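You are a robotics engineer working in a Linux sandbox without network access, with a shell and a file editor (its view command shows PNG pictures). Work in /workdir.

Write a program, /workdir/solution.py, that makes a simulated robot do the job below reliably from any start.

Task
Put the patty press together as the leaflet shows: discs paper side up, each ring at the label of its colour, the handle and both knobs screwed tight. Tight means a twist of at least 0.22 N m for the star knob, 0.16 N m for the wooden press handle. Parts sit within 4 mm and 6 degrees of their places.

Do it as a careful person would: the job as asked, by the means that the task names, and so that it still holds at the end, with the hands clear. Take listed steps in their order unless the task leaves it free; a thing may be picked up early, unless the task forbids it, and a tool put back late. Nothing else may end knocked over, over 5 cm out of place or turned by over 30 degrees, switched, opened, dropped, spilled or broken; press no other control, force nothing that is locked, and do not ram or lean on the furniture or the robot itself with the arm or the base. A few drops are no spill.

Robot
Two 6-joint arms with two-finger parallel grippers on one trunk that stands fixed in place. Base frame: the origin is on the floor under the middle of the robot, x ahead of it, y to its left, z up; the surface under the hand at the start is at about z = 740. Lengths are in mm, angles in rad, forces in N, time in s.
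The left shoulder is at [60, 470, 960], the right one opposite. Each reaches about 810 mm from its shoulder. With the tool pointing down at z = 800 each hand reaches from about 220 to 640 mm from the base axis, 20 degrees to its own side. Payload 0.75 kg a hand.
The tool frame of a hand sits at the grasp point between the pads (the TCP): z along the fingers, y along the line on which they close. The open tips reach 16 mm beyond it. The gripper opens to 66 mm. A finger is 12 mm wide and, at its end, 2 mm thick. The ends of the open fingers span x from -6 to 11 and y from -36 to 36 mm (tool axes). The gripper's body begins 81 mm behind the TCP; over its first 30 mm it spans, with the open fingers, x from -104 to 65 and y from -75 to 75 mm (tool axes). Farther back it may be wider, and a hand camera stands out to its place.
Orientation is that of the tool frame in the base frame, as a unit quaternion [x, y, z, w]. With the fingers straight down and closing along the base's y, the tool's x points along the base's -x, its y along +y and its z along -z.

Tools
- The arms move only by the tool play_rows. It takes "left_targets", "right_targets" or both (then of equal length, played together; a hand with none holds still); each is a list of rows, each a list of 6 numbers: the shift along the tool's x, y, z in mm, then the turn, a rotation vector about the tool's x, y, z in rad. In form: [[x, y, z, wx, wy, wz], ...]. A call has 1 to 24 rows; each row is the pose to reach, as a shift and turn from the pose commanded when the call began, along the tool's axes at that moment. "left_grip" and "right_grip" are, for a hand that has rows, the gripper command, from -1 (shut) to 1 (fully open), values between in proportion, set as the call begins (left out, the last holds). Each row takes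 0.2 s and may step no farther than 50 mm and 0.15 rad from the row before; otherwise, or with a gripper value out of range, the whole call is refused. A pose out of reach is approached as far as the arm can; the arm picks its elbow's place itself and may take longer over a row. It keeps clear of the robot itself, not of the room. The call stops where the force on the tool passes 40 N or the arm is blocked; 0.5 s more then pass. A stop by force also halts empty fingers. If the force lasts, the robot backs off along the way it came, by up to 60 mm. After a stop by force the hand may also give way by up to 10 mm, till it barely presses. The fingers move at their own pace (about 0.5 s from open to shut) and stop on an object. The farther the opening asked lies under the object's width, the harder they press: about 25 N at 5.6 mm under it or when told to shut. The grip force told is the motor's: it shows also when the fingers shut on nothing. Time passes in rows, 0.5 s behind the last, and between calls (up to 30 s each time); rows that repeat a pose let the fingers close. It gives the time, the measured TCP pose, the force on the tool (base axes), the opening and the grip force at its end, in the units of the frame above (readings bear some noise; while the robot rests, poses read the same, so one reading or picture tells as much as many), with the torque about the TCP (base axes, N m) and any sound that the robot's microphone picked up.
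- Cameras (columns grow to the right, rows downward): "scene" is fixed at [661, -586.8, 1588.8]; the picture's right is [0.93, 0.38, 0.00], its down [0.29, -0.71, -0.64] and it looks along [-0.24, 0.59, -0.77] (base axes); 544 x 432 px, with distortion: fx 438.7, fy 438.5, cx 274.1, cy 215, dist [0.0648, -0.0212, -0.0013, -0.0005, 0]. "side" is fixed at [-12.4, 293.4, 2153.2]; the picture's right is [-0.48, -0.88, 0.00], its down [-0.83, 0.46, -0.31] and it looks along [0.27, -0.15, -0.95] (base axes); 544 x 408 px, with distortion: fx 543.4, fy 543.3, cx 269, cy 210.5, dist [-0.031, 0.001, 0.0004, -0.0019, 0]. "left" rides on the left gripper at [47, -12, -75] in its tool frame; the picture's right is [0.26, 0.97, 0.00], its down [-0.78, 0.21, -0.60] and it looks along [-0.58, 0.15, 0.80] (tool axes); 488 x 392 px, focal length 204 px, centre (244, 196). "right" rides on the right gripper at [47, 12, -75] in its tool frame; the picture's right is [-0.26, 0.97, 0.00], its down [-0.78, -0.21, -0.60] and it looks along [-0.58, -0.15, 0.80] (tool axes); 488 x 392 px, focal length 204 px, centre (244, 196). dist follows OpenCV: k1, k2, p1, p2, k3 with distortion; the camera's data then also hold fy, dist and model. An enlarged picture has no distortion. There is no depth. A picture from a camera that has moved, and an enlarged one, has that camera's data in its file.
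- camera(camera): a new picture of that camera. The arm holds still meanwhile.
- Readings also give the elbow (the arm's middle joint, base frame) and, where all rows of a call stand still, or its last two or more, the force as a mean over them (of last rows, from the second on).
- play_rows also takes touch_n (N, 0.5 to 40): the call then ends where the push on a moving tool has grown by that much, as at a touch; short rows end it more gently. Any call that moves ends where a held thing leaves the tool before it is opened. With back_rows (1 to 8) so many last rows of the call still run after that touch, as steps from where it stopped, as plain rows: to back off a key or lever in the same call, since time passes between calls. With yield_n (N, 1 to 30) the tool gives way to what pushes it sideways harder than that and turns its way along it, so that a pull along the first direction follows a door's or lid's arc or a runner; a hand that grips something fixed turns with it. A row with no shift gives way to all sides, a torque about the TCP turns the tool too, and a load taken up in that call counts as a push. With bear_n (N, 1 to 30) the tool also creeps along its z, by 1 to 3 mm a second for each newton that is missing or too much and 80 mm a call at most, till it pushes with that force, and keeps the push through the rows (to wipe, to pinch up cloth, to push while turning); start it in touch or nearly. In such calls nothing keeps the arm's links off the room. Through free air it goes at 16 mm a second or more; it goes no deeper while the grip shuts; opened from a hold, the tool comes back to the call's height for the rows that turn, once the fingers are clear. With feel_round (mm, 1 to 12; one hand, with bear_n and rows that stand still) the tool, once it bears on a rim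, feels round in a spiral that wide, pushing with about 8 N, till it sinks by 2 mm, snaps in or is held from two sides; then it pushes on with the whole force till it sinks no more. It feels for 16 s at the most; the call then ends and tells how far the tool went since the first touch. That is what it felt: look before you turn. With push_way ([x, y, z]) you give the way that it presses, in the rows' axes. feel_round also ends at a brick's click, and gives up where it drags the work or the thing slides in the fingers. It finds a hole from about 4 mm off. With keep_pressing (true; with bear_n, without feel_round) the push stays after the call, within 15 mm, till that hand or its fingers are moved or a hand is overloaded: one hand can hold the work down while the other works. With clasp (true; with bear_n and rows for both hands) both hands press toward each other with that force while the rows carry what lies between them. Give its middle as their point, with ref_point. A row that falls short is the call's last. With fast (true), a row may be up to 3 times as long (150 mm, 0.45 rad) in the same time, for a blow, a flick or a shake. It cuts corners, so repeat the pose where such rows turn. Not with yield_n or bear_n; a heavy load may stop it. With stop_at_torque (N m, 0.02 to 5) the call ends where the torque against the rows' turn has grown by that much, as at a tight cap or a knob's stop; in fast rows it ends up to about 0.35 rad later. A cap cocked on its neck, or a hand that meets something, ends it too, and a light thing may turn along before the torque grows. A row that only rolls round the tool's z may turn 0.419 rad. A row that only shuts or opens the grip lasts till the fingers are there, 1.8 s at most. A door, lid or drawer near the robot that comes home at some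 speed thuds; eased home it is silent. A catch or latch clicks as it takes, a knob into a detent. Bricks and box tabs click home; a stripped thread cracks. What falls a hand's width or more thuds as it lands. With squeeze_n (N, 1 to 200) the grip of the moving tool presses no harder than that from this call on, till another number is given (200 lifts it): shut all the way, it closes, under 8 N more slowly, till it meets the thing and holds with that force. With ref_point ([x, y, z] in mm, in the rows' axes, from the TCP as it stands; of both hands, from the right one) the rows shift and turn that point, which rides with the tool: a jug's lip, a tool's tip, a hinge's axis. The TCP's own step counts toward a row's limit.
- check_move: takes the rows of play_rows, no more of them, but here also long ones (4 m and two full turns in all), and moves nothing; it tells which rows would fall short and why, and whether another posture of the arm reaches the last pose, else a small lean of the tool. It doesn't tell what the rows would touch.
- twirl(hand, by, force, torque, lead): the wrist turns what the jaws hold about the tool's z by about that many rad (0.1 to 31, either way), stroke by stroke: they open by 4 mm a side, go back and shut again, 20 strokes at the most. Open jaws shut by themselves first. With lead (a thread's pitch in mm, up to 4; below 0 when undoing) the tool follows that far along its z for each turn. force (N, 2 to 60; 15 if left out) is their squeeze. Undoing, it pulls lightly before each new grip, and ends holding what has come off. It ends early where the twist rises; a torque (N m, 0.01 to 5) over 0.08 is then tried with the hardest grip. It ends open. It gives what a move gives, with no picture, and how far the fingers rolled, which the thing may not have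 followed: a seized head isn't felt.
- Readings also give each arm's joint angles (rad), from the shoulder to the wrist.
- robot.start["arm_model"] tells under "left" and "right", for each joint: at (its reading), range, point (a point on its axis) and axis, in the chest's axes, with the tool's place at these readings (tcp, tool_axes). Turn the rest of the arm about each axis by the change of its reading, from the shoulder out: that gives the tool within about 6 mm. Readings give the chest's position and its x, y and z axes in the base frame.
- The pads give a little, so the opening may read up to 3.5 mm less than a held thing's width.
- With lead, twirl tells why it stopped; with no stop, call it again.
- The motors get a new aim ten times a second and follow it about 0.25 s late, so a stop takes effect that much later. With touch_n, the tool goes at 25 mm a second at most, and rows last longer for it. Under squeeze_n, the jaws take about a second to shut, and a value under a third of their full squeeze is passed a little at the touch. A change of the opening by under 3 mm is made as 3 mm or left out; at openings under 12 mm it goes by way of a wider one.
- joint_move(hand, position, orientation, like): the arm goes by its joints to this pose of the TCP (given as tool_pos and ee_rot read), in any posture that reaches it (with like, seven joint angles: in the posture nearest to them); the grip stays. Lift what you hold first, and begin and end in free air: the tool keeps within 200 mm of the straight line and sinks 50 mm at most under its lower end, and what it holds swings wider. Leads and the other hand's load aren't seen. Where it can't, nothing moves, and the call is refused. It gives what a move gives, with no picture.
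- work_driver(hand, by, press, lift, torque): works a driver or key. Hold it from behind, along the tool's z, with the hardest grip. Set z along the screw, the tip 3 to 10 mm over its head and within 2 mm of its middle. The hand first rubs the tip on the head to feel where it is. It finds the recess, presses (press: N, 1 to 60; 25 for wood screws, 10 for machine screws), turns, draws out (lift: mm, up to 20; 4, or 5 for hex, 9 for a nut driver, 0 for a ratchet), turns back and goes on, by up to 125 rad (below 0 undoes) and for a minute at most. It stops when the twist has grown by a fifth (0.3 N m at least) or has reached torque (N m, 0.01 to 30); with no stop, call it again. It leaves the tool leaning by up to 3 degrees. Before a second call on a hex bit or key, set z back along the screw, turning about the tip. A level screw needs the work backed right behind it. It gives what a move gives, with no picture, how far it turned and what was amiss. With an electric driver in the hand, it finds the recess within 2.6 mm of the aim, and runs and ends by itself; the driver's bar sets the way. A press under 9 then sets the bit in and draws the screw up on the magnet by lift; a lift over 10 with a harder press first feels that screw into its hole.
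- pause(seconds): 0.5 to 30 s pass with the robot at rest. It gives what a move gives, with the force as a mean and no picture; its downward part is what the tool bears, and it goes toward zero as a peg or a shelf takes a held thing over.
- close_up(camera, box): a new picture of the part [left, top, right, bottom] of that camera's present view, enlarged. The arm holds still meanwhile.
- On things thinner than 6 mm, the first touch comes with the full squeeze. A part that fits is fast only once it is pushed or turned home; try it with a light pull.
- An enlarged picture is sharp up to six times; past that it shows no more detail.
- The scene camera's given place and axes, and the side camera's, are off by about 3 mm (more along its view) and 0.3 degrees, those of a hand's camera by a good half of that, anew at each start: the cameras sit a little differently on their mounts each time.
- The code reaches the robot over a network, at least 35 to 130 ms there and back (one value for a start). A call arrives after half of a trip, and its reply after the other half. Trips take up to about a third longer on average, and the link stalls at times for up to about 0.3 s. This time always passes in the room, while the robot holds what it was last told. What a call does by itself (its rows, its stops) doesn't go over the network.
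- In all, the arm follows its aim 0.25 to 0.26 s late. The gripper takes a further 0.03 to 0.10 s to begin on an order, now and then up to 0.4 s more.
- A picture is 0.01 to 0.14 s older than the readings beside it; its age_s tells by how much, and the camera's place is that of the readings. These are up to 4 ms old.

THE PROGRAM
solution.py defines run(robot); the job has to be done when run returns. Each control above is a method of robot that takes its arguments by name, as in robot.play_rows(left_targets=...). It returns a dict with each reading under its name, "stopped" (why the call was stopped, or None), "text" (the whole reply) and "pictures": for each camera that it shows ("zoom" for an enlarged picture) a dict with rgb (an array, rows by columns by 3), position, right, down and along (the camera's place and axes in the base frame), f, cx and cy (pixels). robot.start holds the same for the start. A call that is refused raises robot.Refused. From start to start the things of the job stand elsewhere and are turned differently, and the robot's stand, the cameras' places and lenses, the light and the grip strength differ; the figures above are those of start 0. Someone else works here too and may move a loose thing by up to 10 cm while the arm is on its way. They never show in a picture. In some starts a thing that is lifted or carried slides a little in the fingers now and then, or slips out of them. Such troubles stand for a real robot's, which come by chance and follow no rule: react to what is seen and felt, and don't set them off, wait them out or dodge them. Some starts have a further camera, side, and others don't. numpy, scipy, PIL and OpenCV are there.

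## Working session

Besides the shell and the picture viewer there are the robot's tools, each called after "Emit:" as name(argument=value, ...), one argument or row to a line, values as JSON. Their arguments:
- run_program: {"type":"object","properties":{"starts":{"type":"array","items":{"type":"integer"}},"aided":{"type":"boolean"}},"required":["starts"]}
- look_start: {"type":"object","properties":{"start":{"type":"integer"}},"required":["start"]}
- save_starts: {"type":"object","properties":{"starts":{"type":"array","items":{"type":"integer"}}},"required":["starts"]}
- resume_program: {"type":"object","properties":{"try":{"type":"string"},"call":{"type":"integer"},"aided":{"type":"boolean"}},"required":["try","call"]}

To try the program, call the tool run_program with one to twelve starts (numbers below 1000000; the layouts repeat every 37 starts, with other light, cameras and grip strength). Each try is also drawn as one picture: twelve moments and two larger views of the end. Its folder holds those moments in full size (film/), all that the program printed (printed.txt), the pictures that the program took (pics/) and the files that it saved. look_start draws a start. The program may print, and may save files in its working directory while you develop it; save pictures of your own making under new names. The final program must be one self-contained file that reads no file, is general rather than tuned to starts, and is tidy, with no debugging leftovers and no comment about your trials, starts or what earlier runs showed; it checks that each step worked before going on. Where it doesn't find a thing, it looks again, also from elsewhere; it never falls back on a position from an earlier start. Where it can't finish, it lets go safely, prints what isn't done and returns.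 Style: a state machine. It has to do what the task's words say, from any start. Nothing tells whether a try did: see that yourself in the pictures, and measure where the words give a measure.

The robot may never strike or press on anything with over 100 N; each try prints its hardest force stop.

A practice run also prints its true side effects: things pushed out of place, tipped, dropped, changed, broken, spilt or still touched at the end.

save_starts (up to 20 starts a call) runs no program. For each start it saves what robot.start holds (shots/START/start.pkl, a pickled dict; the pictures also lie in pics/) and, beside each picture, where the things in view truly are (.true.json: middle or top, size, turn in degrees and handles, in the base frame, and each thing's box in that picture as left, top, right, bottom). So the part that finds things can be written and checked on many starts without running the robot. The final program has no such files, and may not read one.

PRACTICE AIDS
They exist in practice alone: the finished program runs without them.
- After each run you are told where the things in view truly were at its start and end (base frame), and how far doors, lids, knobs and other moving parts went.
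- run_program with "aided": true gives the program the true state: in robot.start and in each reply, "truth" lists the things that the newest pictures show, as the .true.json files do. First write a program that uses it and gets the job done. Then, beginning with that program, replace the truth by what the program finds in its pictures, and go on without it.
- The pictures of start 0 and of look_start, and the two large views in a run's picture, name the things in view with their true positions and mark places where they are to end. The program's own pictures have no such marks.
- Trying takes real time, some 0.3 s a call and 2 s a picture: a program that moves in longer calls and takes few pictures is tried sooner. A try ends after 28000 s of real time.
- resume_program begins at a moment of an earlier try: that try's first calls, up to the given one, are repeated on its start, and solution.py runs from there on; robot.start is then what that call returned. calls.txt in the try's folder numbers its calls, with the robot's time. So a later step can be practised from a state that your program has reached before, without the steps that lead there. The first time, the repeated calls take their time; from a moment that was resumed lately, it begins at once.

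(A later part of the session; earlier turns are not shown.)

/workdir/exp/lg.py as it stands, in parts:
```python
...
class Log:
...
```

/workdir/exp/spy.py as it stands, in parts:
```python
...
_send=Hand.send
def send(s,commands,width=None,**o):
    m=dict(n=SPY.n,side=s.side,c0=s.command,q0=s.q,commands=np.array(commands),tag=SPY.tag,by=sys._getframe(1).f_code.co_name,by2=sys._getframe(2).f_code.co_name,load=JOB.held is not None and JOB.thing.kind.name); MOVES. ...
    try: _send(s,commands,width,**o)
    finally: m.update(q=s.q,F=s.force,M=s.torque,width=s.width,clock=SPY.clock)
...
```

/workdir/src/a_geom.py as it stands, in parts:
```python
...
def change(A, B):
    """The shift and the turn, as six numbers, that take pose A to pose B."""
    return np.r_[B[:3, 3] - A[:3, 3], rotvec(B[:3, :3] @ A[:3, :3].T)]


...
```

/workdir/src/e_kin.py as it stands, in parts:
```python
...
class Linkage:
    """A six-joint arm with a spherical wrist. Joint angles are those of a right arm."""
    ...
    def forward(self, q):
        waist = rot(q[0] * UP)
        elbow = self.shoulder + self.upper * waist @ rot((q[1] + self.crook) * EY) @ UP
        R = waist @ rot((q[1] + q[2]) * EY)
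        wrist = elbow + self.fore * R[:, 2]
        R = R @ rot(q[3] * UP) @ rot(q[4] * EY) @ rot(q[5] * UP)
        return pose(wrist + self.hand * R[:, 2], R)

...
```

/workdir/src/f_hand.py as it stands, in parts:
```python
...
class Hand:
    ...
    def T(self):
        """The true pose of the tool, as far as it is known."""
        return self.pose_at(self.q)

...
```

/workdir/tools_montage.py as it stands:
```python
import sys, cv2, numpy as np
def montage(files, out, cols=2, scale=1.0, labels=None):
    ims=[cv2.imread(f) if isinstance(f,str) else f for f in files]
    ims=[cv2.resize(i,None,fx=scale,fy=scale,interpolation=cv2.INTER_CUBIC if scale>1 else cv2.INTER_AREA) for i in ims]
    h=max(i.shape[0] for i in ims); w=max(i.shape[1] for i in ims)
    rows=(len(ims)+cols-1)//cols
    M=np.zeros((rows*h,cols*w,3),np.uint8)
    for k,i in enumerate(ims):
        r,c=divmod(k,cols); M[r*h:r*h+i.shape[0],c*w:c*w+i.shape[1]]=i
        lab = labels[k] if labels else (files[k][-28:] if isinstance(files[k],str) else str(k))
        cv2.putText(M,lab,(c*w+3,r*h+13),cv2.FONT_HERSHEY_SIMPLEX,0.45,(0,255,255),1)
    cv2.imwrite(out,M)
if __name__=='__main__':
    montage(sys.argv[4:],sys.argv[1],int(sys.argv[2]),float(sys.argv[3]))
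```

```bash
cd /workdir && head -c 9000 runs/026_start1/notes.txt | cut -c1-220; cat dev.py; cat start0/pics/000_scene.true.json 2>/dev/null | head -c 1500
```

```text
[0] survey  t=0 cpu=0
   fit0 track_base base sup 0.99 n 522 [ 0.   0.   5.1  0.8 -1.2 -0. ]
   fit1 confirmed sleeve sup 0.97 n 168 [-0.6  0.3  0.8 -0.3 -0.2 -0. ]
   fit2 confirmed sleeve sup 0.94 n 164 [-0.4  0.   0.2 -0.2 -0.2 -0. ]
   fit3 confirmed spring sup 0.73 n 116 [ -1.2  -2.4   5.3  -0.7  -1.  118.2]
   fit4 confirmed sleeve sup 0.44 n 59 [ 2.4  0.6 -2.9 -0.1  0.4 -0. ]
   fit5 confirmed handle sup 0.95 n 114 [ 1.5 -1.1 -2.  -0.1 -0.  -1.9]
   fit6 confirmed bar sup 0.62 n 195 [ 2.8 -8.8 -4.8  1.2  2.2  1.2]
   fit7 track_base base sup 1.00 n 332 [ 1.2  0.8 -1.   0.4  0.1  0.2]
   fit8 confirmed bar sup 1.00 n 281 [-0.3  0.8 -1.9  0.5 -1.  -0.1]
   fit9 confirmed spring sup 0.26 n 43 [ 2.8 -8.3 -2.4  0.4 -0.  56.7]
   fit10 confirmed spring sup 0.31 n 52 [ -2.1   0.1  -0.4  -0.1  -0.  -55.7]
   fit11 confirmed follower sup 0.65 n 144 [-2.6 -2.4  2.7  0.1 -0.2  0. ]
   fit12 confirmed spring sup 0.58 n 97 [ -0.3  -0.9   1.5   1.    0.5 111.4]
   fit13 confirmed sleeve sup 0.25 n 43 [ 1.6 -1.3 -1.1  0.3  0.3 -0.2]
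   fit14 track_base base sup 0.98 n 160 [ 1.4 -0.4  0.  -0.  -0.1 -0. ]
   fit15 confirmed knob sup 0.84 n 158 [-0.4  0.1 -0.5 -0.2 -0.  -0.6]
   fit16 track_base base sup 1.00 n 68 [ 1.3 -0.4 -0.1 -0.  -0.1 -0.1]
   fit17 confirmed knob sup 0.86 n 160 [-0.1  0.  -0.4 -0.   0.1  1.3]
   fit18 track_base base sup 0.99 n 359 [  1.5 -16.5  17.3  -4.4   2.2   2.5]
   fit19 confirmed follower sup 0.97 n 213 [ 0.   0.  -0.2 -0.3  0.1 -0. ]
   fit20 confirmed yellow ring sup 0.99 n 310 [-0.5 -0.1  0.6 -0.3 -0.1 -0. ]
   fit21 confirmed follower sup 0.99 n 217 [-0.4 -0.1  0.3 -0.3  0.1 -0. ]
   fit22 confirmed green ring sup 0.98 n 291 [ 0.2  0.1 -0.5 -0.1 -0.2  0. ]
   fit23 confirmed red ring sup 0.96 n 157 [ 4.5  2.6 -5.2 -0.7 -0.   0. ]
   fit24 track_base base sup 1.00 n 209 [ 2.4 -1.8 -1.6 -0.5 -0.3 -0.1]
   fit25 track_base base sup 0.98 n 58 [ 1.4  0.6 -0.4  0.1 -0.1  0.1]
   fit26 confirmed disc sup 0.99 n 183 [ 0.8 -0.   1.  -0.1  0.   0. ]
   fit27 confirmed disc sup 0.98 n 183 [ 0.4 -0.7  0.4 -0.2  0.2  0. ]
   fit28 confirmed disc sup 0.98 n 181 [ 0.7  0.8  0.9 -0.1  0.   0. ]
   fit29 track_base base sup 1.00 n 12 [-0.1  0.8 -1.1  0.1  0.   0. ]
   fit30 confirmed follower sup 0.23 n 29 [ 0.   0.5  1.4 -0.3  0.1 -0. ]
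   found [('sleeve', 391, -286), ('sleeve', 450, -283), ('spring', 335, -93), ('handle', 455, -372), ('bar', 282, -48), ('follower', 624, 201), ('spring', 655, -402), ('knob', 313, -294), ('knob', 270, -379), ('follower'
[57] choose  t=72 cpu=20
   plan left -15 0.1 1.6 [297.9 193.4 744.5] None
[57] approach disc at the  t=72 cpu=21
   fit31 track_base base sup 0.99 n 333 [-0.5  0.7  0.3 -0.1 -0.   0.2]
[63] grasp disc at the  t=83 cpu=23
      come_down_to 5 calls [ 0.8  0.6 -0.3 -0.  -0.2 -0.1]
   fit32 locate disc sup 0.98 n 156 [-0.2 -0.3 -0.2  0.   0.1  0. ]
      at [295.9 192.3 740. ] [-240.  -128.8  -14. ] err [-8.1  2.3  0.5] tilt 0
      lower 4 calls [-0.2 -0.5 -0.3  0.1  0.2 -0. ] [-240.6 -128.6   -7.7] 0.5 0.9 0.8 0.6 
   fit33 see_held disc sup 0.98 n 136 [ 0.9 -0.1  0.7  0.1  0.2  0. ]
      held [ 1.6 -0.2 18.6] w 48.8 err [-8.   3.  -0.9] tilt 0
[80] carry disc at the  t=98 cpu=23
   fit34 see_held disc sup 0.98 n 135 [-0.  -0.   0.1  0.1 -0.2  0. ]
      held [ 1.5 -0.2 18.7] w 48.8 err [-8.9  2.9 -1.3] tilt 0
   fit35 track_base base sup 1.00 n 213 [-0.1 -0.9 -2.6 -0.3 -0.  -0.2]
      base err [-9.7  4.3  0. ] tilt 0 | held err [-9.3  4.8  0.6] tilt 0
[85] insert disc at the  t=107 cpu=23
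      come_down_to 5 calls [ 1.5 -2.7  4.  -0.7 -0.2  0.1]
   fit36 see_held disc sup 0.98 n 135 [-0.   0.   0.   0.  -0.1  0. ]
      held [ 1.5 -0.2 18.7] w 48.8 err [-9.5  3.4  2.1] tilt 1
   fit37 track_base base sup 0.99 n 226 [ 0.1 -0.4  1.   0.1 -0.2 -0. ]
      base err [-9.7  4.2  0. ] tilt 0 | held err [-9.5  4.7  2. ] tilt 0
      lower 10 calls [-0.5  0.2 -0.7  0.4  0.1  0. ] [-77.8   0.5   0.7] 4.6 2.5 0.9 0.3 0.2 0.3 0.3 0.5 
[110] verify disc at the  t=128 cpu=24
   fit38 track_base base sup 1.00 n 319 [ 0.5 -0.9  0.  -0.3 -0.   0. ]
      base err [-9.6  4.3  0. ] tilt 0 
   fit39 locate disc sup 0.96 n 157 [ 0.6  0.2  1.6  0.4 -0.1  0. ]
      at [429.8  34.6 755.5] [-78.2   0.6   1.5] err [-9.2  4.6  2. ] tilt 0
[112] choose disc at the  t=128 cpu=24
   plan left 23 1.0 0.3 [286.6 280.4 744.5] None
[112] approach disc at the  t=128 cpu=24
   fit40 track_base base sup 0.99 n 41 [ 0.8  0.5 -0.5  0.1 -0.1  0. ]
[116] grasp disc at the  t=136 cpu=26
      come_down_to 5 calls [-0.4 -0.4 -0.3 -0.2 -0.   0. ]
   fit41 locate disc sup 0.98 n 178 [ 0.4 -0.3  0.4 -0.2  0.3  0.1]
      at [286.6 281.9 740.1] [-329.2 -136.   -13.9] err [-8.4  3.9  0.6] tilt 0
      lower 4 calls [ 1.4 -0.3  0.3 -0.2  0.2  0.4] [-329.5 -137.4   -7.4] 0.6 0.5 0.7 1.5 
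   fit42 see_held disc sup 0.99 n 156 [-0.2 -0.1  0.3 -0.1 -0.3  0. ]
      held [ 5.7 -0.1 18.2] w 48.8 err [-7.5  3.7 -0.6] tilt 0
[132] carry disc at the  t=151 cpu=27
   fit43 see_held disc sup 0.98 n 153 [ 0.   0.   0.  -0.   0.1  0. ]
      held [ 5.8 -0.1 18.2] w 48.8 err [-10.    4.1   0.1] tilt 1
   fit44 track_base base sup 1.00 n 182 [-0.7 -1.  -0.5 -0.1  0.  -0.1]
      base err [-9.5  4.1  0. ] tilt 0 | held err [-9.3  4.7  0.6] tilt 1
[137] insert disc at the  t=160 cpu=27
      come_down_to 5 calls [-0.2  0.3 -0.7 -0.1  0.2  0.4]
   fit45 see_held disc sup 0.98 n 152 [-0.  -0.  -0.   0.1 -0.1 -0. ]
      held [ 5.8 -0.1 18.2] w 48.8 err [-9.3  4.   0.9] tilt 0
   fit46 track_base base sup 0.99 n 187 [ 0.3 -0.7 -0.2 -0.1 -0.  -0.1]
      base err [-9.4  4.   0. ] tilt 0 | held err [-9.5  4.6  1. ] tilt 0
      lower 7 calls [ 0.1  0.5 -0.6  0.5  0.4 -0.1] [ 0.5 -0.1  0.6] 0.6 1.0 1.1 1.0 0.4 0.4 0.5 
[160] verify disc at the  t=179 cpu=27
   fit47 track_base base sup 1.00 n 212 [-0.1 -0.5  0.2 -0.1  0.   0. ]
      base err [-9.4  4.1  0. ] tilt 0 
   fit48 locate disc sup 0.98 n 180 [-0.1 -0.4  1.4  0.   0.1 -0. ]
      at [431.5 -44.1 755.4] [ 0.4 -0.1  1.4] err [-9.5  3.9  1.9] tilt 0
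[162] choose disc at the  t=179 cpu=27
   plan left 36 1.7 1.6 [306.7 360.8 744.5] None
[162] approach disc at the  t=179 cpu=27
   fit49 track_base base sup 1.00 n 67 [ 0.8  0.  -0.3  0.   0.   0.1]
[167] grasp disc at the  t=191 cpu=30
      come_down_to 8 calls [-0.3  1.  -0.1  0.4  0.2  0.4]
   fit50 locate disc sup 0.98 n 165 [ 0.  -0.7 -0.1 -0.3  0.2  0.3]
      at [307.1 363.4 740. ] [-410.  -114.6  -14. ] err [-6.9  5.4  0.5] tilt 0
      lower 4 calls [ 0.4 -0.1  0.1  0.   0.1  0.3] [-410.1 -115.    -6.5] 0.8 0.1 0.4 0.4 
   fit51 see_held disc sup 1.00 n 131 [ 0.6 -0.1 -0.1 -0.   0.   0. ]
      held [ 6.7 -0.1 18.5] w 48.8 err [-6.9  4.9 -0.1] tilt 0
[186] carry disc at the  t=209 cpu=30
   fit52 see_held disc sup 0.98 n 128 [ 0.   0.  -0.  -0.   0.1  0. ]
      held [ 6.8 -0.1 18.4] w 48.8 err [-10.2   4.1   1.2] tilt 1
   fit53 track_base base sup 0.98 n 114 [-0.7 -0.7  0.4  0.   0.1 -0.1]
      base err [-9.2  3.9  0. ] tilt 0 | held err [-9.6  4.5  0.8] tilt 1
[191] insert disc at the  t=220 cpu=30
      come_down_to 5 calls [-0.1 -0.5  0.4 -0.  -0.  -0.1]
   fit54 see_held disc sup 0.97 n 127 [-0.  -0.1  0.1  0.2  0.  -0.1]
      held [ 6.8 -0.2 18.6] w 48.8 err [-9.3  3.5  0.6] tilt 0
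   fit55 track_base base sup 0.98 n 175 [ 0.1 -0.3 -0.3 -0.1  0.2 -0. ]
      base err [-9.1  3.8  0. ] tilt 0 | held err [-9.3  3.7  0.7] tilt 0
      lower 9 calls [-0.2  1.  -2.2  0.5  0.1  0. ] [79.   0.2  2.2] 0.7 0.6 1.7 0.3 0.1 0.3 0.4 1.3 1.0 
[218] verify disc at the  t=244 cpu=31
   fit56 track_base base sup 0.99 n 212 [-0.4 -0.1 -0.  -0.1  0.1 -0. ]
      base err [-9.1  3.9  0. ] tilt 0 
   fit57 locate disc sup 0.96 n 177 [-0.4  0.3  1.2 -0.2 -0.2 -0. ]
      at [ 433.2 -121.7  755.2] [77.8 -0.4  1.2] err [-9.8  4.4  1.7] tilt 0
[220] choose disc at the  t=244 cpu=31
   plan left 0 0.3 1.4 [597.4 315.8 753. ] None
[220] approach red ring t=244 cpu=31
   fit58 track_base base sup 0.00 n 0 [0. 0. 0. 0. 0. 0.]
[225] grasp red ring t=255 cpu=34
      come_down_to 4 calls [-0.3 -0.7 -0.4  0.2  0.1  0.1]
   fit59 locate red ring sup 0.91 n 286 [-0.2 -0.2 -0.2 -0.   0.2  0. ]
      at [595.8 316.6 740. ] [-356.8  171.8  -14. ] err [-7.2  3.6 -0. ] tilt 0
      lower 9 calls [-1.1  0.5 -0.5  0.2  0.2 -0.4] [-356.3  172.9    3.5] 1.5 0.6 0.8 1.6 2.4 3.8 1.6 1.2 
   fit60 see_held red ring sup 0.89 n 247 [ 0.3  0.1  1.   0.  -0.1  0. ]
      held [ 3.1  0.1 26.3] w 57.6 err [-7.7  4.1 -1. ] tilt 0
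[245] carry red ring t=274 cpu=34
   fit61 see_held red ring sup 0.94 n 262 [ 0. -0. -0.  0.  0. -0.]
      held [ 3.1  0.1 26.3] w 57.6 err [-7.5  3.3 -0.3] tilt 0
   fit62 track_base base sup 0.98 n 127 [ 0.6 -0.5 -0.4 -0.  -0.1  0. ]
      base err [-9.   3.8  0. ] tilt 0 | held err [-7.9  3.6  0.1] tilt 0
[250] insert red ring t=283 cpu=34
      come_down_to
"""development helpers: loads the sources into one namespace"""
import glob, json, pickle, sys, os
for _f in sorted(glob.glob('/workdir/src/[a-y]_*.py')): exec(compile(open(_f).read(),_f,'exec'))
from tools_montage import montage
np.set_printoptions(precision=2, suppress=True, linewidth=200)
def loadpic(f):
    j=json.load(open(f.replace('.png','.json'))); j['rgb']=cv2.imread(f)[:,:,::-1].copy(); return j
def draw(p,items,scale=2,gamma=0.8,crop=None):
    im=(255*(p.rgb/255.)**gamma).astype(np.uint8)[:,:,::-1].copy()
    im=cv2.resize(im,None,fx=scale,fy=scale,interpolation=cv2.INTER_CUBIC)
    cs,_=cv2.findContours(p.covered,cv2.RETR_LIST,cv2.CHAIN_APPROX_SIMPLE)
    cv2.polylines(im,[((c+.5)*scale).astype(np.int32) for c in cs],True,(255,0,255),1)
    allp=[]
    for it in items:
        o=Outline(p,it[0],it[1],it[2] if len(it)>2 else ())
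        if not len(o.local): continue
        off,w=o.candidates(2.0); ok=(w*np.exp(-.5*(off/.6)**2)).max(1)>0.08
        for u,g in zip(o.pixels,ok): cv2.circle(im,tuple(((u+.5)*scale*16-8).astype(int)),14,(0,255,0) if g else (0,0,255),-1,cv2.LINE_AA,4)
        allp.append(o.pixels)
    if crop and allp:
        c=(np.vstack(allp).mean(0)*scale).astype(int); c=np.clip(c,crop//2,np.array(im.shape[1::-1])-crop//2)
        im=im[c[1]-crop//2:c[1]+crop//2,c[0]-crop//2:c[0]+crop//2].copy()
    return im
def tool_of(r,h): return pose(r[h+'_tool_pos'],Rotation.from_quat(r[h+'_ee_rot']).as_matrix())
```

```bash
cd /workdir && cat > exp/t44.py <<'E'
from lg import *
L=Log('026_start1')
seen=set()
for e in L.pics:
    for t in e['truth'] or []:
        if t['name'] not in seen:
            seen.add(t['name']); print({k:v for k,v in t.items() if k not in ('box',)})
E
./py exp/t44.py | cut -c1-330; ./py exp/t43.py 026 | head -24
```

```text
{'name': 'patty press base', 'centre': [433.0, -48.0, 797.0], 'size': [320.0, 96.0, 114.0], 'yaw': -89.0, 'tilt': 0, 'foot_top_z': [740.0, 854.0]}
{'name': 'lifter disc', 'centre': [304.0, 190.0, 744.0], 'size': [50.0, 50.0, 9.0], 'yaw': -111.0, 'tilt': 0, 'foot_top_z': [740.0, 749.0]}
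{'name': 'red mould ring', 'centre': [603.0, 313.0, 753.0], 'size': [59.0, 59.0, 26.0], 'yaw': -167.0, 'tilt': 0, 'foot_top_z': [740.0, 766.0]}
{'name': 'press follower', 'centre': [635.0, 199.0, 758.0], 'size': [50.0, 50.0, 36.0], 'yaw': 55.0, 'tilt': 0, 'foot_top_z': [740.0, 776.0]}
{'name': 'yellow mould ring', 'centre': [428.0, 179.0, 753.0], 'size': [59.0, 59.0, 26.0], 'yaw': -92.0, 'tilt': 0, 'foot_top_z': [740.0, 766.0]}
{'name': 'green mould ring', 'centre': [390.0, 297.0, 753.0], 'size': [59.0, 59.0, 26.0], 'yaw': -85.0, 'tilt': 0, 'foot_top_z': [740.0, 766.0]}
{'name': 'press bar', 'centre': [290.0, -50.0, 752.0], 'size': [310.0, 34.0, 24.0], 'yaw': -90.0, 'tilt': 0, 'foot_top_z': [740.0, 764.0]}
{'name': 'stop sleeve', 'centre': [399.0, -288.0, 763.0], 'size': [22.0, 22.0, 46.0], 'yaw': -157.0, 'tilt': 0, 'foot_top_z': [740.0, 786.0]}
{'name': 'press spring', 'centre': [661.0, -403.0, 755.0], 'size': [19.0, 18.0, 30.0], 'yaw': -9.0, 'tilt': 0, 'foot_top_z': [740.0, 770.0]}
{'name': 'star knob', 'centre': [321.0, -296.0, 752.0], 'size': [38.0, 33.0, 24.0], 'yaw': -75.0, 'tilt': 0, 'foot_top_z': [740.0, 764.0]}
disc 27 [-0.84 -0.08  0.69 45.01] [ 0.62  0.59  0.49 20.2 ]
ring 20 [ 0.04 -0.11  0.   36.82] [ 0.52  0.46  0.42 15.06]
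follower 18 [-0.45 -0.22  1.18 10.32] [0.45 0.56 0.37 5.32]
sleeve 9 [ 0.83  0.33  0.01 36.43] [ 0.6   0.83  0.62 10.49]
bar 4 [ 1.76  0.07  1.09 43.22] [0.31 0.17 1.15 5.36]

disc 18 [ 0.09  0.15  1.07 30.15] [ 0.48  0.46  0.44 16.41]
ring 18 [-0.18 -0.01 -0.34 25.74] [ 0.85  0.56  0.18 12.39]
follower 17 [0.35 0.72 1.78 6.74] [1.19 0.82 0.21 3.61]
sleeve 9 [ 0.52  0.02  0.04 27.21] [0.71 0.34 0.36 9.62]
bar 3 [ 2.11  0.32 -1.94 29.27] [0.78 0.29 0.65 5.5 ]

[[ 0.31  0.64  1.12  7.34]
 [-0.49 -0.04  1.3   7.85]
 [-0.37  0.07  1.37  8.84]
 [-0.13  0.12  1.16 41.62]
 [-0.45  0.4   1.06 46.77]
 [-1.77  1.57  1.4  47.44]
 [-0.7   0.21  0.82 54.39]
 [-1.79  0.05  1.05 58.61]
 [-1.17 -0.33  0.14 59.23]
 [-0.55 -0.12  0.49 59.44]
 [-0.32 -0.12 -0.11 59.66]
 [-1.02  0.23 -0.07 59.98]
```

```bash
cd /workdir && grep -n "bar" runs/026_start1/notes.txt | cut -c1-150 | tail -22; grep -n "fit.* bar" runs/026_start[0278]/notes.txt | grep -v confirmed | cut -c1-150
```

```text
8:   fit6 confirmed bar sup 0.62 n 195 [ 2.8 -8.8 -4.8  1.2  2.2  1.2]
10:   fit8 confirmed bar sup 1.00 n 281 [-0.3  0.8 -1.9  0.5 -1.  -0.1]
33:   found [('sleeve', 391, -286), ('sleeve', 450, -283), ('spring', 335, -93), ('handle', 455, -372), ('bar', 282, -48), ('follower', 624, 201), ('s
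433:[923] approach bar t=1040 cpu=81
435:[927] grasp bar t=1048 cpu=82
437:   fit154 locate bar sup 1.00 n 225 [ 0.1  0.2 -2.6  0.4  0.1 -0.1]
440:   fit155 see_held bar sup 0.97 n 240 [-0.  -0.1 -0.2 -1.5 -0.   0.1]
442:[947] carry bar t=1066 cpu=83
443:   fit156 see_held bar sup 0.97 n 239 [ 0.1 -0.  -0.   0.1 -0.  -0. ]
447:[951] insert bar t=1071 cpu=83
449:   fit158 see_held bar sup 0.97 n 239 [-0.1  0.   0.  -0.   0.  -0. ]
455:[978] verify bar t=1094 cpu=83
458:   fit161 locate bar sup 0.97 n 252 [-0.3  1.1 -2.8  0.6  0.4  0.1]
460:[980] choose bar t=1094 cpu=83
runs/026_start0/notes.txt:449:   fit152 locate bar sup 0.97 n 215 [-0.   0.4 -1.9  0.3  0.2  0.2]
runs/026_start0/notes.txt:452:   fit153 see_held bar sup 0.99 n 213 [-0.9 -0.3 -0.1 -0.6 -0.2  0.2]
runs/026_start0/notes.txt:455:   fit154 see_held bar sup 0.99 n 212 [ 0.2 -0.1 -0.4  0.6  0.  -0.3]
runs/026_start0/notes.txt:461:   fit156 see_held bar sup 0.98 n 211 [-0.   0.   0.2  0.1 -0.1 -0. ]
runs/026_start0/notes.txt:481:   fit159 locate bar sup 0.97 n 216 [ 0.1  0.8 -1.4  0.3  0.2  0. ]
runs/026_start0/notes.txt:484:   fit160 see_held bar sup 0.98 n 211 [-0.6 -0.2 -0.6 -1.  -0.2  0.4]
runs/026_start0/notes.txt:487:   fit161 see_held bar sup 0.97 n 209 [ 0.3 -0.1 -0.5  0.5  0.  -0.3]
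runs/026_start0/notes.txt:493:   fit163 see_held bar sup 0.99 n 212 [-0.1  0.   0.2 -0.1 -0.   0.1]
runs/026_start0/notes.txt:502:   fit166 locate bar sup 0.96 n 247 [-0.3  2.6 -1.8  0.1  1.4 -0.3]
runs/026_start7/notes.txt:471:   fit161 locate bar sup 0.97 n 213 [ 0.2  0.1 -1.1  0.5  0.1 -0. ]
runs/026_start7/notes.txt:474:   fit162 see_held bar sup 0.99 n 212 [-0.2 -0.3 -0.6 -0.4 -0.1  0.6]
runs/026_start7/notes.txt:477:   fit163 see_held bar sup 0.99 n 210 [ 0.1  0.  -0.2 -0.2  0.1  0.1]
runs/026_start7/notes.txt:483:   fit165 see_held bar sup 0.98 n 208 [-0.   0.   0.1 -0.  -0.   0. ]
runs/026_start7/notes.txt:492:   fit168 locate bar sup 0.96 n 245 [ 0.5  2.7 -1.3  0.4  1.1 -0.1]
runs/026_start8/notes.txt:424:   fit147 locate bar sup 0.99 n 226 [ 1.6  1.6 -3.   0.3  0.   0. ]
runs/026_start8/notes.txt:427:   fit148 see_held bar sup 0.98 n 207 [ 0.2 -0.3 -0.4 -0.8 -0.2  0.3]
runs/026_start8/notes.txt:430:   fit149 see_held bar sup 0.97 n 204 [ 0.1  0.  -0.1  0.1 -0.  -0. ]
runs/026_start8/notes.txt:445:   fit153 locate bar sup 0.97 n 220 [-1.3  0.3 -3.3  0.1  0.1 -0. ]
runs/026_start8/notes.txt:448:   fit154 see_held bar sup 0.99 n 211 [ 0.4 -0.3 -0.5 -0.8  0.1  0. ]
runs/026_start8/notes.txt:451:   fit155 see_held bar sup 0.97 n 208 [-0.1  0.  -0.1 -0.1  0.  -0. ]
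runs/026_start8/notes.txt:466:   fit159 locate bar sup 0.99 n 224 [-0.8 -0.3 -3.2  0.1  0.1 -0. ]
runs/026_start8/notes.txt:469:   fit160 see_held bar sup 0.97 n 207 [ 0.1 -0.2 -0.5 -0.8  0.2  0.1]
runs/026_start8/notes.txt:472:   fit161 see_held bar sup 0.98 n 208 [ 0.1 -0.   0.   0.  -0.  -0. ]
runs/026_start8/notes.txt:487:   fit165 locate bar sup 0.99 n 224 [-0.5 -0.3 -2.8  0.1  0.1 -0.1]
runs/026_start8/notes.txt:490:   fit166 see_held bar sup 0.98 n 207 [ 0.1 -0.2 -0.4 -1.   0.2 -0.2]
runs/026_start8/notes.txt:493:   fit167 see_held bar sup 0.98 n 208 [ 0.  -0.   0.   0.1 -0.  -0. ]
runs/026_start8/notes.txt:508:   fit171 locate bar sup 0.98 n 219 [-0.5 -0.1 -2.6  0.   0.1  0. ]
runs/026_start8/notes.txt:511:   fit172 see_held bar sup 0.98 n 240 [ 0.7 -0.  -0.5 -1.8  0.3  0.2]
runs/026_start8/notes.txt:514:   fit173 see_held bar sup 0.98 n 238 [ 0.2  0.  -0.2  0.2 -0.   0. ]
runs/026_start8/notes.txt:529:   fit177 locate bar sup 0.99 n 223 [-0.   1.4 -2.7  0.1  0.1 -0.1]
runs/026_start8/notes.txt:532:   fit178 see_held bar sup 0.98 n 206 [ 0.3 -0.2 -0.5 -1.1  0.2 -0.1]
runs/026_start8/notes.txt:535:   fit179 see_held bar sup 0.97 n 234 [ 0.3  0.2 -0.5 -0.5  0.1  0. ]
```

```bash
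cd /workdir && ./py exp/lg.py 026_start1 154 158 159 161 026_start0 156 157 166
```

```text
(no output)
```

View /workdir/tmp/m.png

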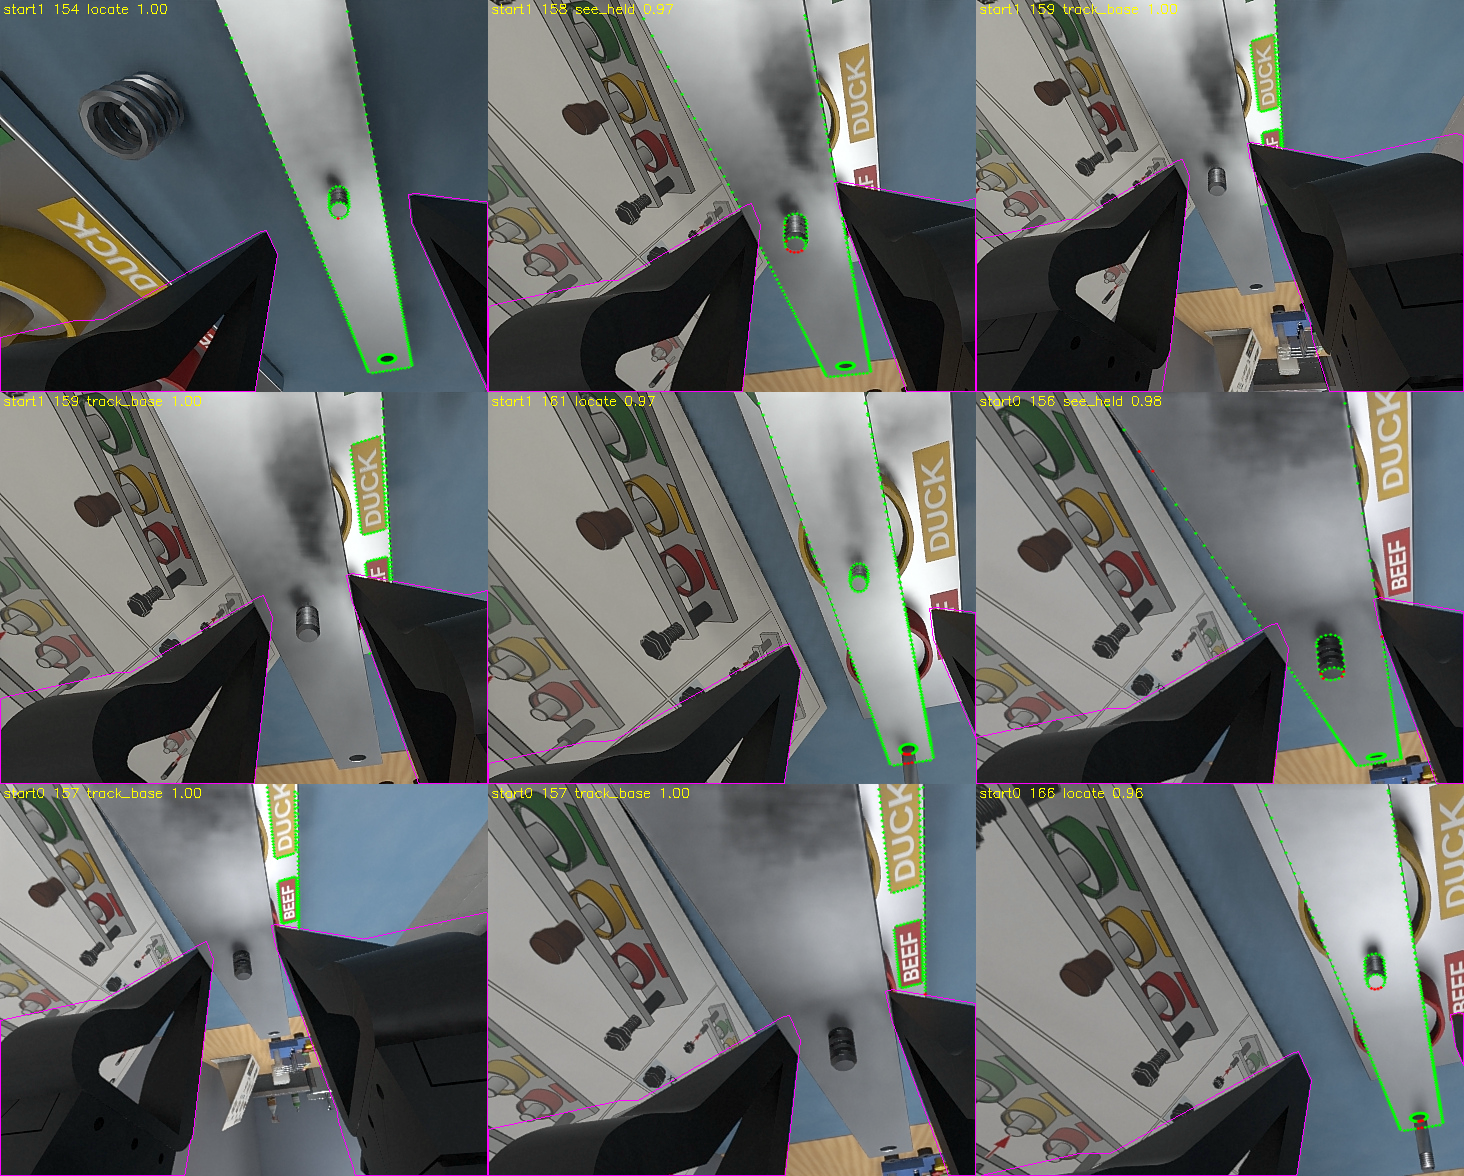

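```bash
cd /workdir && cat > exp/t45.py <<'E'
from lg import *
np.set_printoptions(precision=1,suppress=True,linewidth=220,sign=' ')
L=Log(sys.argv[1]); links={s:Linkage(L.d['start'],s) for s in('left','right')}
f=lambda v:' '.join('%6.1f'%x for x in v)
n=0
for m in L.d['moves']:
    if m['tag'].startswith('screw') and len(m['commands'])>8 and m['width']<45:
        k=links[m['side']]; c=m['commands']; T=k.forward(m['q']); n+=1
        if n<30 or n%20==0: print(m['n'],len(c),'|c-q',f((c[-1]-m['q'])*1e3),'|M',' '.join('%5.2f'%x for x in m['M']),'F',f(m['F']),'w %.1f'%m['width'],'lean %.0f'%math.degrees(math.acos(-T[2,2])),'miss',f(change(T,k.forward(c[-1]))*[1,1,1,1e3,1e3,1e3]))
E
./py exp/t45.py 026_start7; grep -n "locate handle\|  at \[" runs/026_start7/notes.txt | grep -A1 "locate handle" | grep " at " | head -32 | cut -c1-120
```

```text
1111 19 |c-q    2.2   -8.7   -4.8   -7.4   -3.3    9.3 |M  0.26 -0.01  0.11 F   -4.6   -6.7    0.9 w 33.4 lean 21 miss    1.6    2.5    7.3   13.0  -15.2   -3.7
1123 19 |c-q   -1.4   -5.5  -14.1    1.5    3.2   10.7 |M  0.29 -0.09  0.14 F   -9.8  -14.3    1.0 w 33.8 lean 21 miss    2.6    2.4    7.8   18.1   -8.6  -12.7
1136 19 |c-q    1.9   -6.3  -10.6   -7.6    1.4   16.0 |M  0.29 -0.11  0.16 F   -9.3  -13.2    2.3 w 33.4 lean 21 miss    2.1    2.6    7.7   14.2  -15.1  -11.5
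1149 19 |c-q    2.1   -4.3  -16.1   -2.2    4.8   12.3 |M  0.16 -0.16  0.19 F  -10.3  -14.4    2.0 w 33.4 lean 22 miss    1.6    3.5    7.9   16.0  -11.2  -10.4
1160 19 |c-q    0.2   -5.1  -12.5   -6.2    6.5    4.7 |M  0.33 -0.16  0.13 F   -9.2  -13.1    1.3 w 33.8 lean 21 miss    2.4    1.5    7.3    7.2  -11.9   -4.7
1172 19 |c-q    1.6   -8.3   -8.1   -3.1    0.4   11.1 |M  0.25  0.06  0.09 F   -7.5  -11.3    3.1 w 33.4 lean 21 miss    1.4    2.7    7.8   15.4  -11.7   -8.1
1185 19 |c-q    1.1   -5.8  -12.5   -3.0    1.3    3.5 |M  0.34  0.01  0.12 F   -8.8  -12.6    2.4 w 33.4 lean 21 miss    2.1    3.1    7.8   13.4  -12.3   -1.9
1197 19 |c-q    1.6   -3.9  -16.0   -6.7    7.1   18.7 |M  0.20 -0.15  0.09 F   -9.5  -13.6    1.1 w 33.4 lean 21 miss    2.3    2.5    7.8   13.5  -13.3  -16.4
1211 43 |c-q   -0.3   -9.9   -4.7   -2.3   -7.4   10.4 |M -0.29  0.15 -0.04 F   -1.8   -4.3    3.8 w 33.1 lean 21 miss    2.5    2.8    7.9   20.5  -13.9   -7.1
1224 43 |c-q    3.9   -7.6   -8.2   -6.9   -2.1   19.0 |M  0.27 -0.16  0.17 F   -9.1  -13.9    0.8 w 33.0 lean 21 miss    1.1    3.7    7.7   17.5  -15.5  -11.5
1237 43 |c-q    2.7   -7.0   -9.1   -4.9   -2.0   15.8 |M  0.25 -0.11  0.14 F  -10.3  -13.6    0.7 w 33.4 lean 21 miss    1.4    3.5    7.6   17.8  -14.2  -10.1
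1250 43 |c-q    0.8   -2.2  -19.7   -0.3    9.9   10.7 |M  0.14 -0.11  0.13 F   -8.7  -13.4    2.2 w 33.8 lean 21 miss    1.9    2.9    7.5   13.5   -8.1  -12.2
1263 43 |c-q    2.0   -4.7  -13.0   -5.1    1.4   17.0 |M  0.19 -0.10  0.15 F  -10.1  -13.3    2.4 w 33.8 lean 21 miss    1.9    3.2    7.4   16.6  -13.5  -13.0
1277 43 |c-q    3.5   -8.1   -6.8   -5.5   -2.1    9.2 |M  0.28 -0.13  0.13 F   -8.8  -13.7    1.0 w 33.4 lean 21 miss    0.9    3.4    7.5   14.2  -13.9   -3.0
1290 43 |c-q    2.8   -5.7  -13.0   -6.9    3.2   15.8 |M  0.22 -0.14  0.12 F   -9.5  -14.4    1.2 w 33.4 lean 21 miss    1.7    3.2    8.0   14.4  -14.6  -11.2
1304 43 |c-q    2.2   -6.5  -11.0    1.7    1.8   33.0 |M  0.29 -0.30  0.44 F   -7.7  -13.4    0.3 w 33.4 lean 21 miss    0.6    3.6    7.4   25.9   -7.7  -29.4
1317 43 |c-q   -0.3   -9.8  -12.4   -5.0    5.0   29.6 |M  0.37 -0.10  0.38 F   -8.3  -12.4    0.5 w 32.8 lean 21 miss    2.9    2.1   10.1   21.8  -14.3  -28.3
1330 43 |c-q   -1.1   -1.4  -28.9   -1.6   16.0   23.7 |M  0.37 -0.06  0.37 F   -7.9  -12.0   -0.1 w 32.6 lean 21 miss    3.7    2.9   10.0   19.5  -11.0  -27.8
1343 43 |c-q   -0.0  -11.1   -9.4   -5.4    0.6   30.7 |M  0.38 -0.10  0.35 F   -7.9  -13.0    0.4 w 32.6 lean 21 miss    2.9    2.4   10.1   24.5  -15.8  -27.4
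1357 43 |c-q    2.2   -9.6  -10.8   -6.8    0.3   29.9 |M  0.40 -0.12  0.35 F   -7.9  -13.7   -1.3 w 32.5 lean 21 miss    2.2    3.4    9.7   23.6  -16.9  -24.0
1371 43 |c-q    1.6   -4.2  -22.9   -5.5   13.3   28.2 |M  0.33 -0.07  0.31 F   -8.4  -12.6    0.6 w 32.3 lean 21 miss    2.7    3.1   10.0   18.4  -13.3  -27.4
1385 43 |c-q    2.9   -5.7  -21.8   -2.3   12.7   26.3 |M  0.37 -0.06  0.37 F   -9.2  -13.5    0.3 w 32.8 lean 22 miss    1.6    3.9   10.3   20.6  -11.4  -25.0
1398 43 |c-q    0.6  -16.3   -2.3   -1.0   -1.0   25.2 |M  0.43 -0.07  0.35 F   -9.7  -13.4    0.1 w 32.6 lean 21 miss    1.3    2.3   10.6   24.7  -12.0  -22.3
1412 43 |c-q    2.9   -8.7  -15.3   -1.1    8.3   22.8 |M  0.37 -0.09  0.32 F   -8.2  -14.1   -0.2 w 32.3 lean 21 miss    1.0    3.6   10.1   20.5  -10.6  -20.7
1426 43 |c-q    0.8   -7.3  -17.2   -5.5    7.7   29.3 |M  0.44 -0.04  0.40 F   -8.4  -13.7   -0.6 w 32.5 lean 21 miss    2.8    2.9   10.1   21.3  -14.4  -27.4
1439 43 |c-q    0.6  -11.3   -9.5   -1.8   -0.3   27.7 |M  0.38 -0.16  0.42 F   -7.8  -14.6   -0.1 w 32.6 lean 21 miss    2.1    3.2   10.0   26.2  -13.5  -24.6
1452 43 |c-q    0.9  -11.6   -9.0   -5.4    0.5   27.0 |M  0.39 -0.09  0.35 F   -7.9  -13.3    0.2 w 32.5 lean 21 miss    2.4    2.7   10.3   23.2  -15.9  -23.1
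1465 43 |c-q    0.6   -7.1  -17.1   -3.3    5.4   28.8 |M  0.38 -0.04  0.37 F   -8.5  -13.7   -0.5 w 32.8 lean 21 miss    2.7    3.3    9.9   24.1  -14.0  -27.1
1479 43 |c-q   -1.6   -6.4  -19.6   -3.1    8.5   25.9 |M  0.43 -0.09  0.34 F   -7.6  -13.3    0.5 w 32.3 lean 21 miss    3.8    2.4   10.2   21.8  -13.3  -27.6
1628 43 |c-q    0.4   -9.9  -12.4   -1.9    6.4   28.1 |M  0.38 -0.13  0.34 F   -7.5  -12.1    0.4 w 32.3 lean 21 miss    2.0    2.4    9.9   22.0  -11.2  -27.3
1916 49 |c-q   -1.3   -9.4  -12.8   -5.0    2.2   25.0 |M  0.41 -0.12  0.33 F   -8.5  -13.2    0.0 w 32.6 lean 21 miss    3.7    2.2   10.0   22.4  -15.7  -24.1
2193 49 |c-q   -0.3   -6.9  -19.6   -2.0   11.6   29.7 |M  0.37 -0.04  0.40 F   -8.5  -12.6   -0.1 w 32.5 lean 21 miss    2.8    2.5   10.3   21.7  -11.0  -31.1
2474 49 |c-q   -0.5   -8.0  -17.0   -3.8    6.7   29.5 |M  0.39 -0.05  0.38 F   -8.5  -13.8   -0.2 w 32.3 lean 21 miss    3.3    2.7   10.4   23.8  -14.1  -29.0
2767 49 |c-q    1.5   -9.6  -15.6   -1.9   10.4   30.6 |M  0.34 -0.02  0.38 F   -8.2  -14.2   -0.4 w 32.3 lean 21 miss    1.7    2.8   10.6   21.8  -10.8  -29.8
3046 49 |c-q   -1.2  -10.9  -11.9   -5.8    3.4   27.2 |M  0.31 -0.08  0.33 F   -8.5  -13.2   -0.1 w 32.3 lean 20 miss    3.6    2.0   10.7   22.2  -15.9  -26.1
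3347 56 |c-q    5.1  -15.6   -3.4    1.2   -6.5   29.6 |M  0.18 -0.14  0.42 F  -10.0  -17.0    1.3 w 31.5 lean 28 miss   -0.6    5.4   10.3   35.3  -15.7  -18.2
3627 56 |c-q    9.0  -18.0    4.0   -4.4   -8.9   27.2 |M  0.38 -0.12  0.39 F   -7.7  -17.0   -0.1 w 31.7 lean 28 miss   -2.2    5.7    9.9   28.9  -18.2   -9.9
3950 49 |c-q    0.7   -9.7  -14.5   -4.6    8.1   27.4 |M  0.36 -0.08  0.31 F   -8.6  -13.1   -0.5 w 32.6 lean 21 miss    2.5    2.5   10.5   20.3  -13.4  -26.1
4235 49 |c-q   -0.1   -5.4  -22.2   -1.8   13.4   23.4 |M  0.33 -0.11  0.33 F   -7.3  -12.0    1.0 w 32.3 lean 21 miss    2.8    2.7   10.3   19.0  -11.0  -25.7
4515 49 |c-q    3.4  -11.4  -11.3   -3.8    6.9   29.9 |M  0.38 -0.08  0.38 F   -9.0  -13.9    0.5 w 32.3 lean 21 miss    0.8    3.2   10.5   21.6  -12.8  -25.8
503:      at [ 510.  -330.6  752.9] [317.8  54.2  -1.1] 
524:      at [456.7 -11.9 817. ] [-0.4  0.3 63. ] 
531:      at [456.7 -12.  816.8] [-0.6  0.4 62.8] 
538:      at [456.6 -12.2 816.6] [-0.6  0.3 62.6] 
545:      at [456.7 -12.8 816.3] [-0.1  0.4 62.3] 
552:      at [456.8 -13.3 816. ] [ 0.2  0.4 62. ] 
559:      at [456.4 -13.7 815.5] [ 0.5  0.1 61.5] 
566:      at [456.3 -13.7 815. ] [ 0.5  0.1 61. ] 
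573:      at [456.2 -13.7 814.6] [ 0.5  0.  60.6] 
580:      at [456.3 -13.7 814.4] [ 0.5  0.1 60.4] 
587:      at [456.2 -13.7 814. ] [ 0.6  0.1 60. ] 
594:      at [456.2 -13.7 813.6] [ 0.5 -0.  59.6] 
601:      at [456.3 -13.7 813.4] [ 0.5  0.  59.4] 
608:      at [456.4 -13.7 813. ] [ 0.5  0.2 59. ] 
615:      at [456.5 -13.8 812.9] [ 0.5  0.1 58.9] 
622:      at [456.3 -13.8 812.4] [ 0.5  0.1 58.4] 
629:      at [456.3 -13.7 812.1] [ 0.4  0.1 58.1] 
636:      at [456.3 -13.5 811.7] [ 0.2  0.2 57.7] 
643:      at [455.9 -13.6 811.4] [ 0.3 -0.  57.4] 
650:      at [455.7 -13.5 811.4] [ 0.3 -0.2 57.4] 
657:      at [456.7 -13.3 811.7] [ 0.2  0.5 57.7] 
664:      at [457.5 -13.1 811.8] [ 0.1  1.2 57.8] 
671:      at [456.2 -13.6 811.3] [ 0.3  0.4 57.3] 
678:      at [456.7 -13.5 811.5] [ 0.3  0.7 57.5] 
685:      at [456.3 -13.6 811.4] [ 0.3  0.4 57.4] 
692:      at [455.7 -13.7 811.3] [ 0.3 -0.  57.3] 
699:      at [456.8 -13.3 811.6] [ 0.2  0.8 57.6] 
706:      at [455.9 -13.7 811.4] [ 0.3  0.1 57.4] 
713:      at [455.6 -13.6 811.2] [ 0.3 -0.  57.2] 
720:      at [456.7 -13.5 811.7] [ 0.2  0.6 57.7] 
727:      at [456.5 -13.6 811.4] [ 0.3  0.4 57.4] 
734:      at [456.  -13.7 811.2] [ 0.4  0.2 57.2] 
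```

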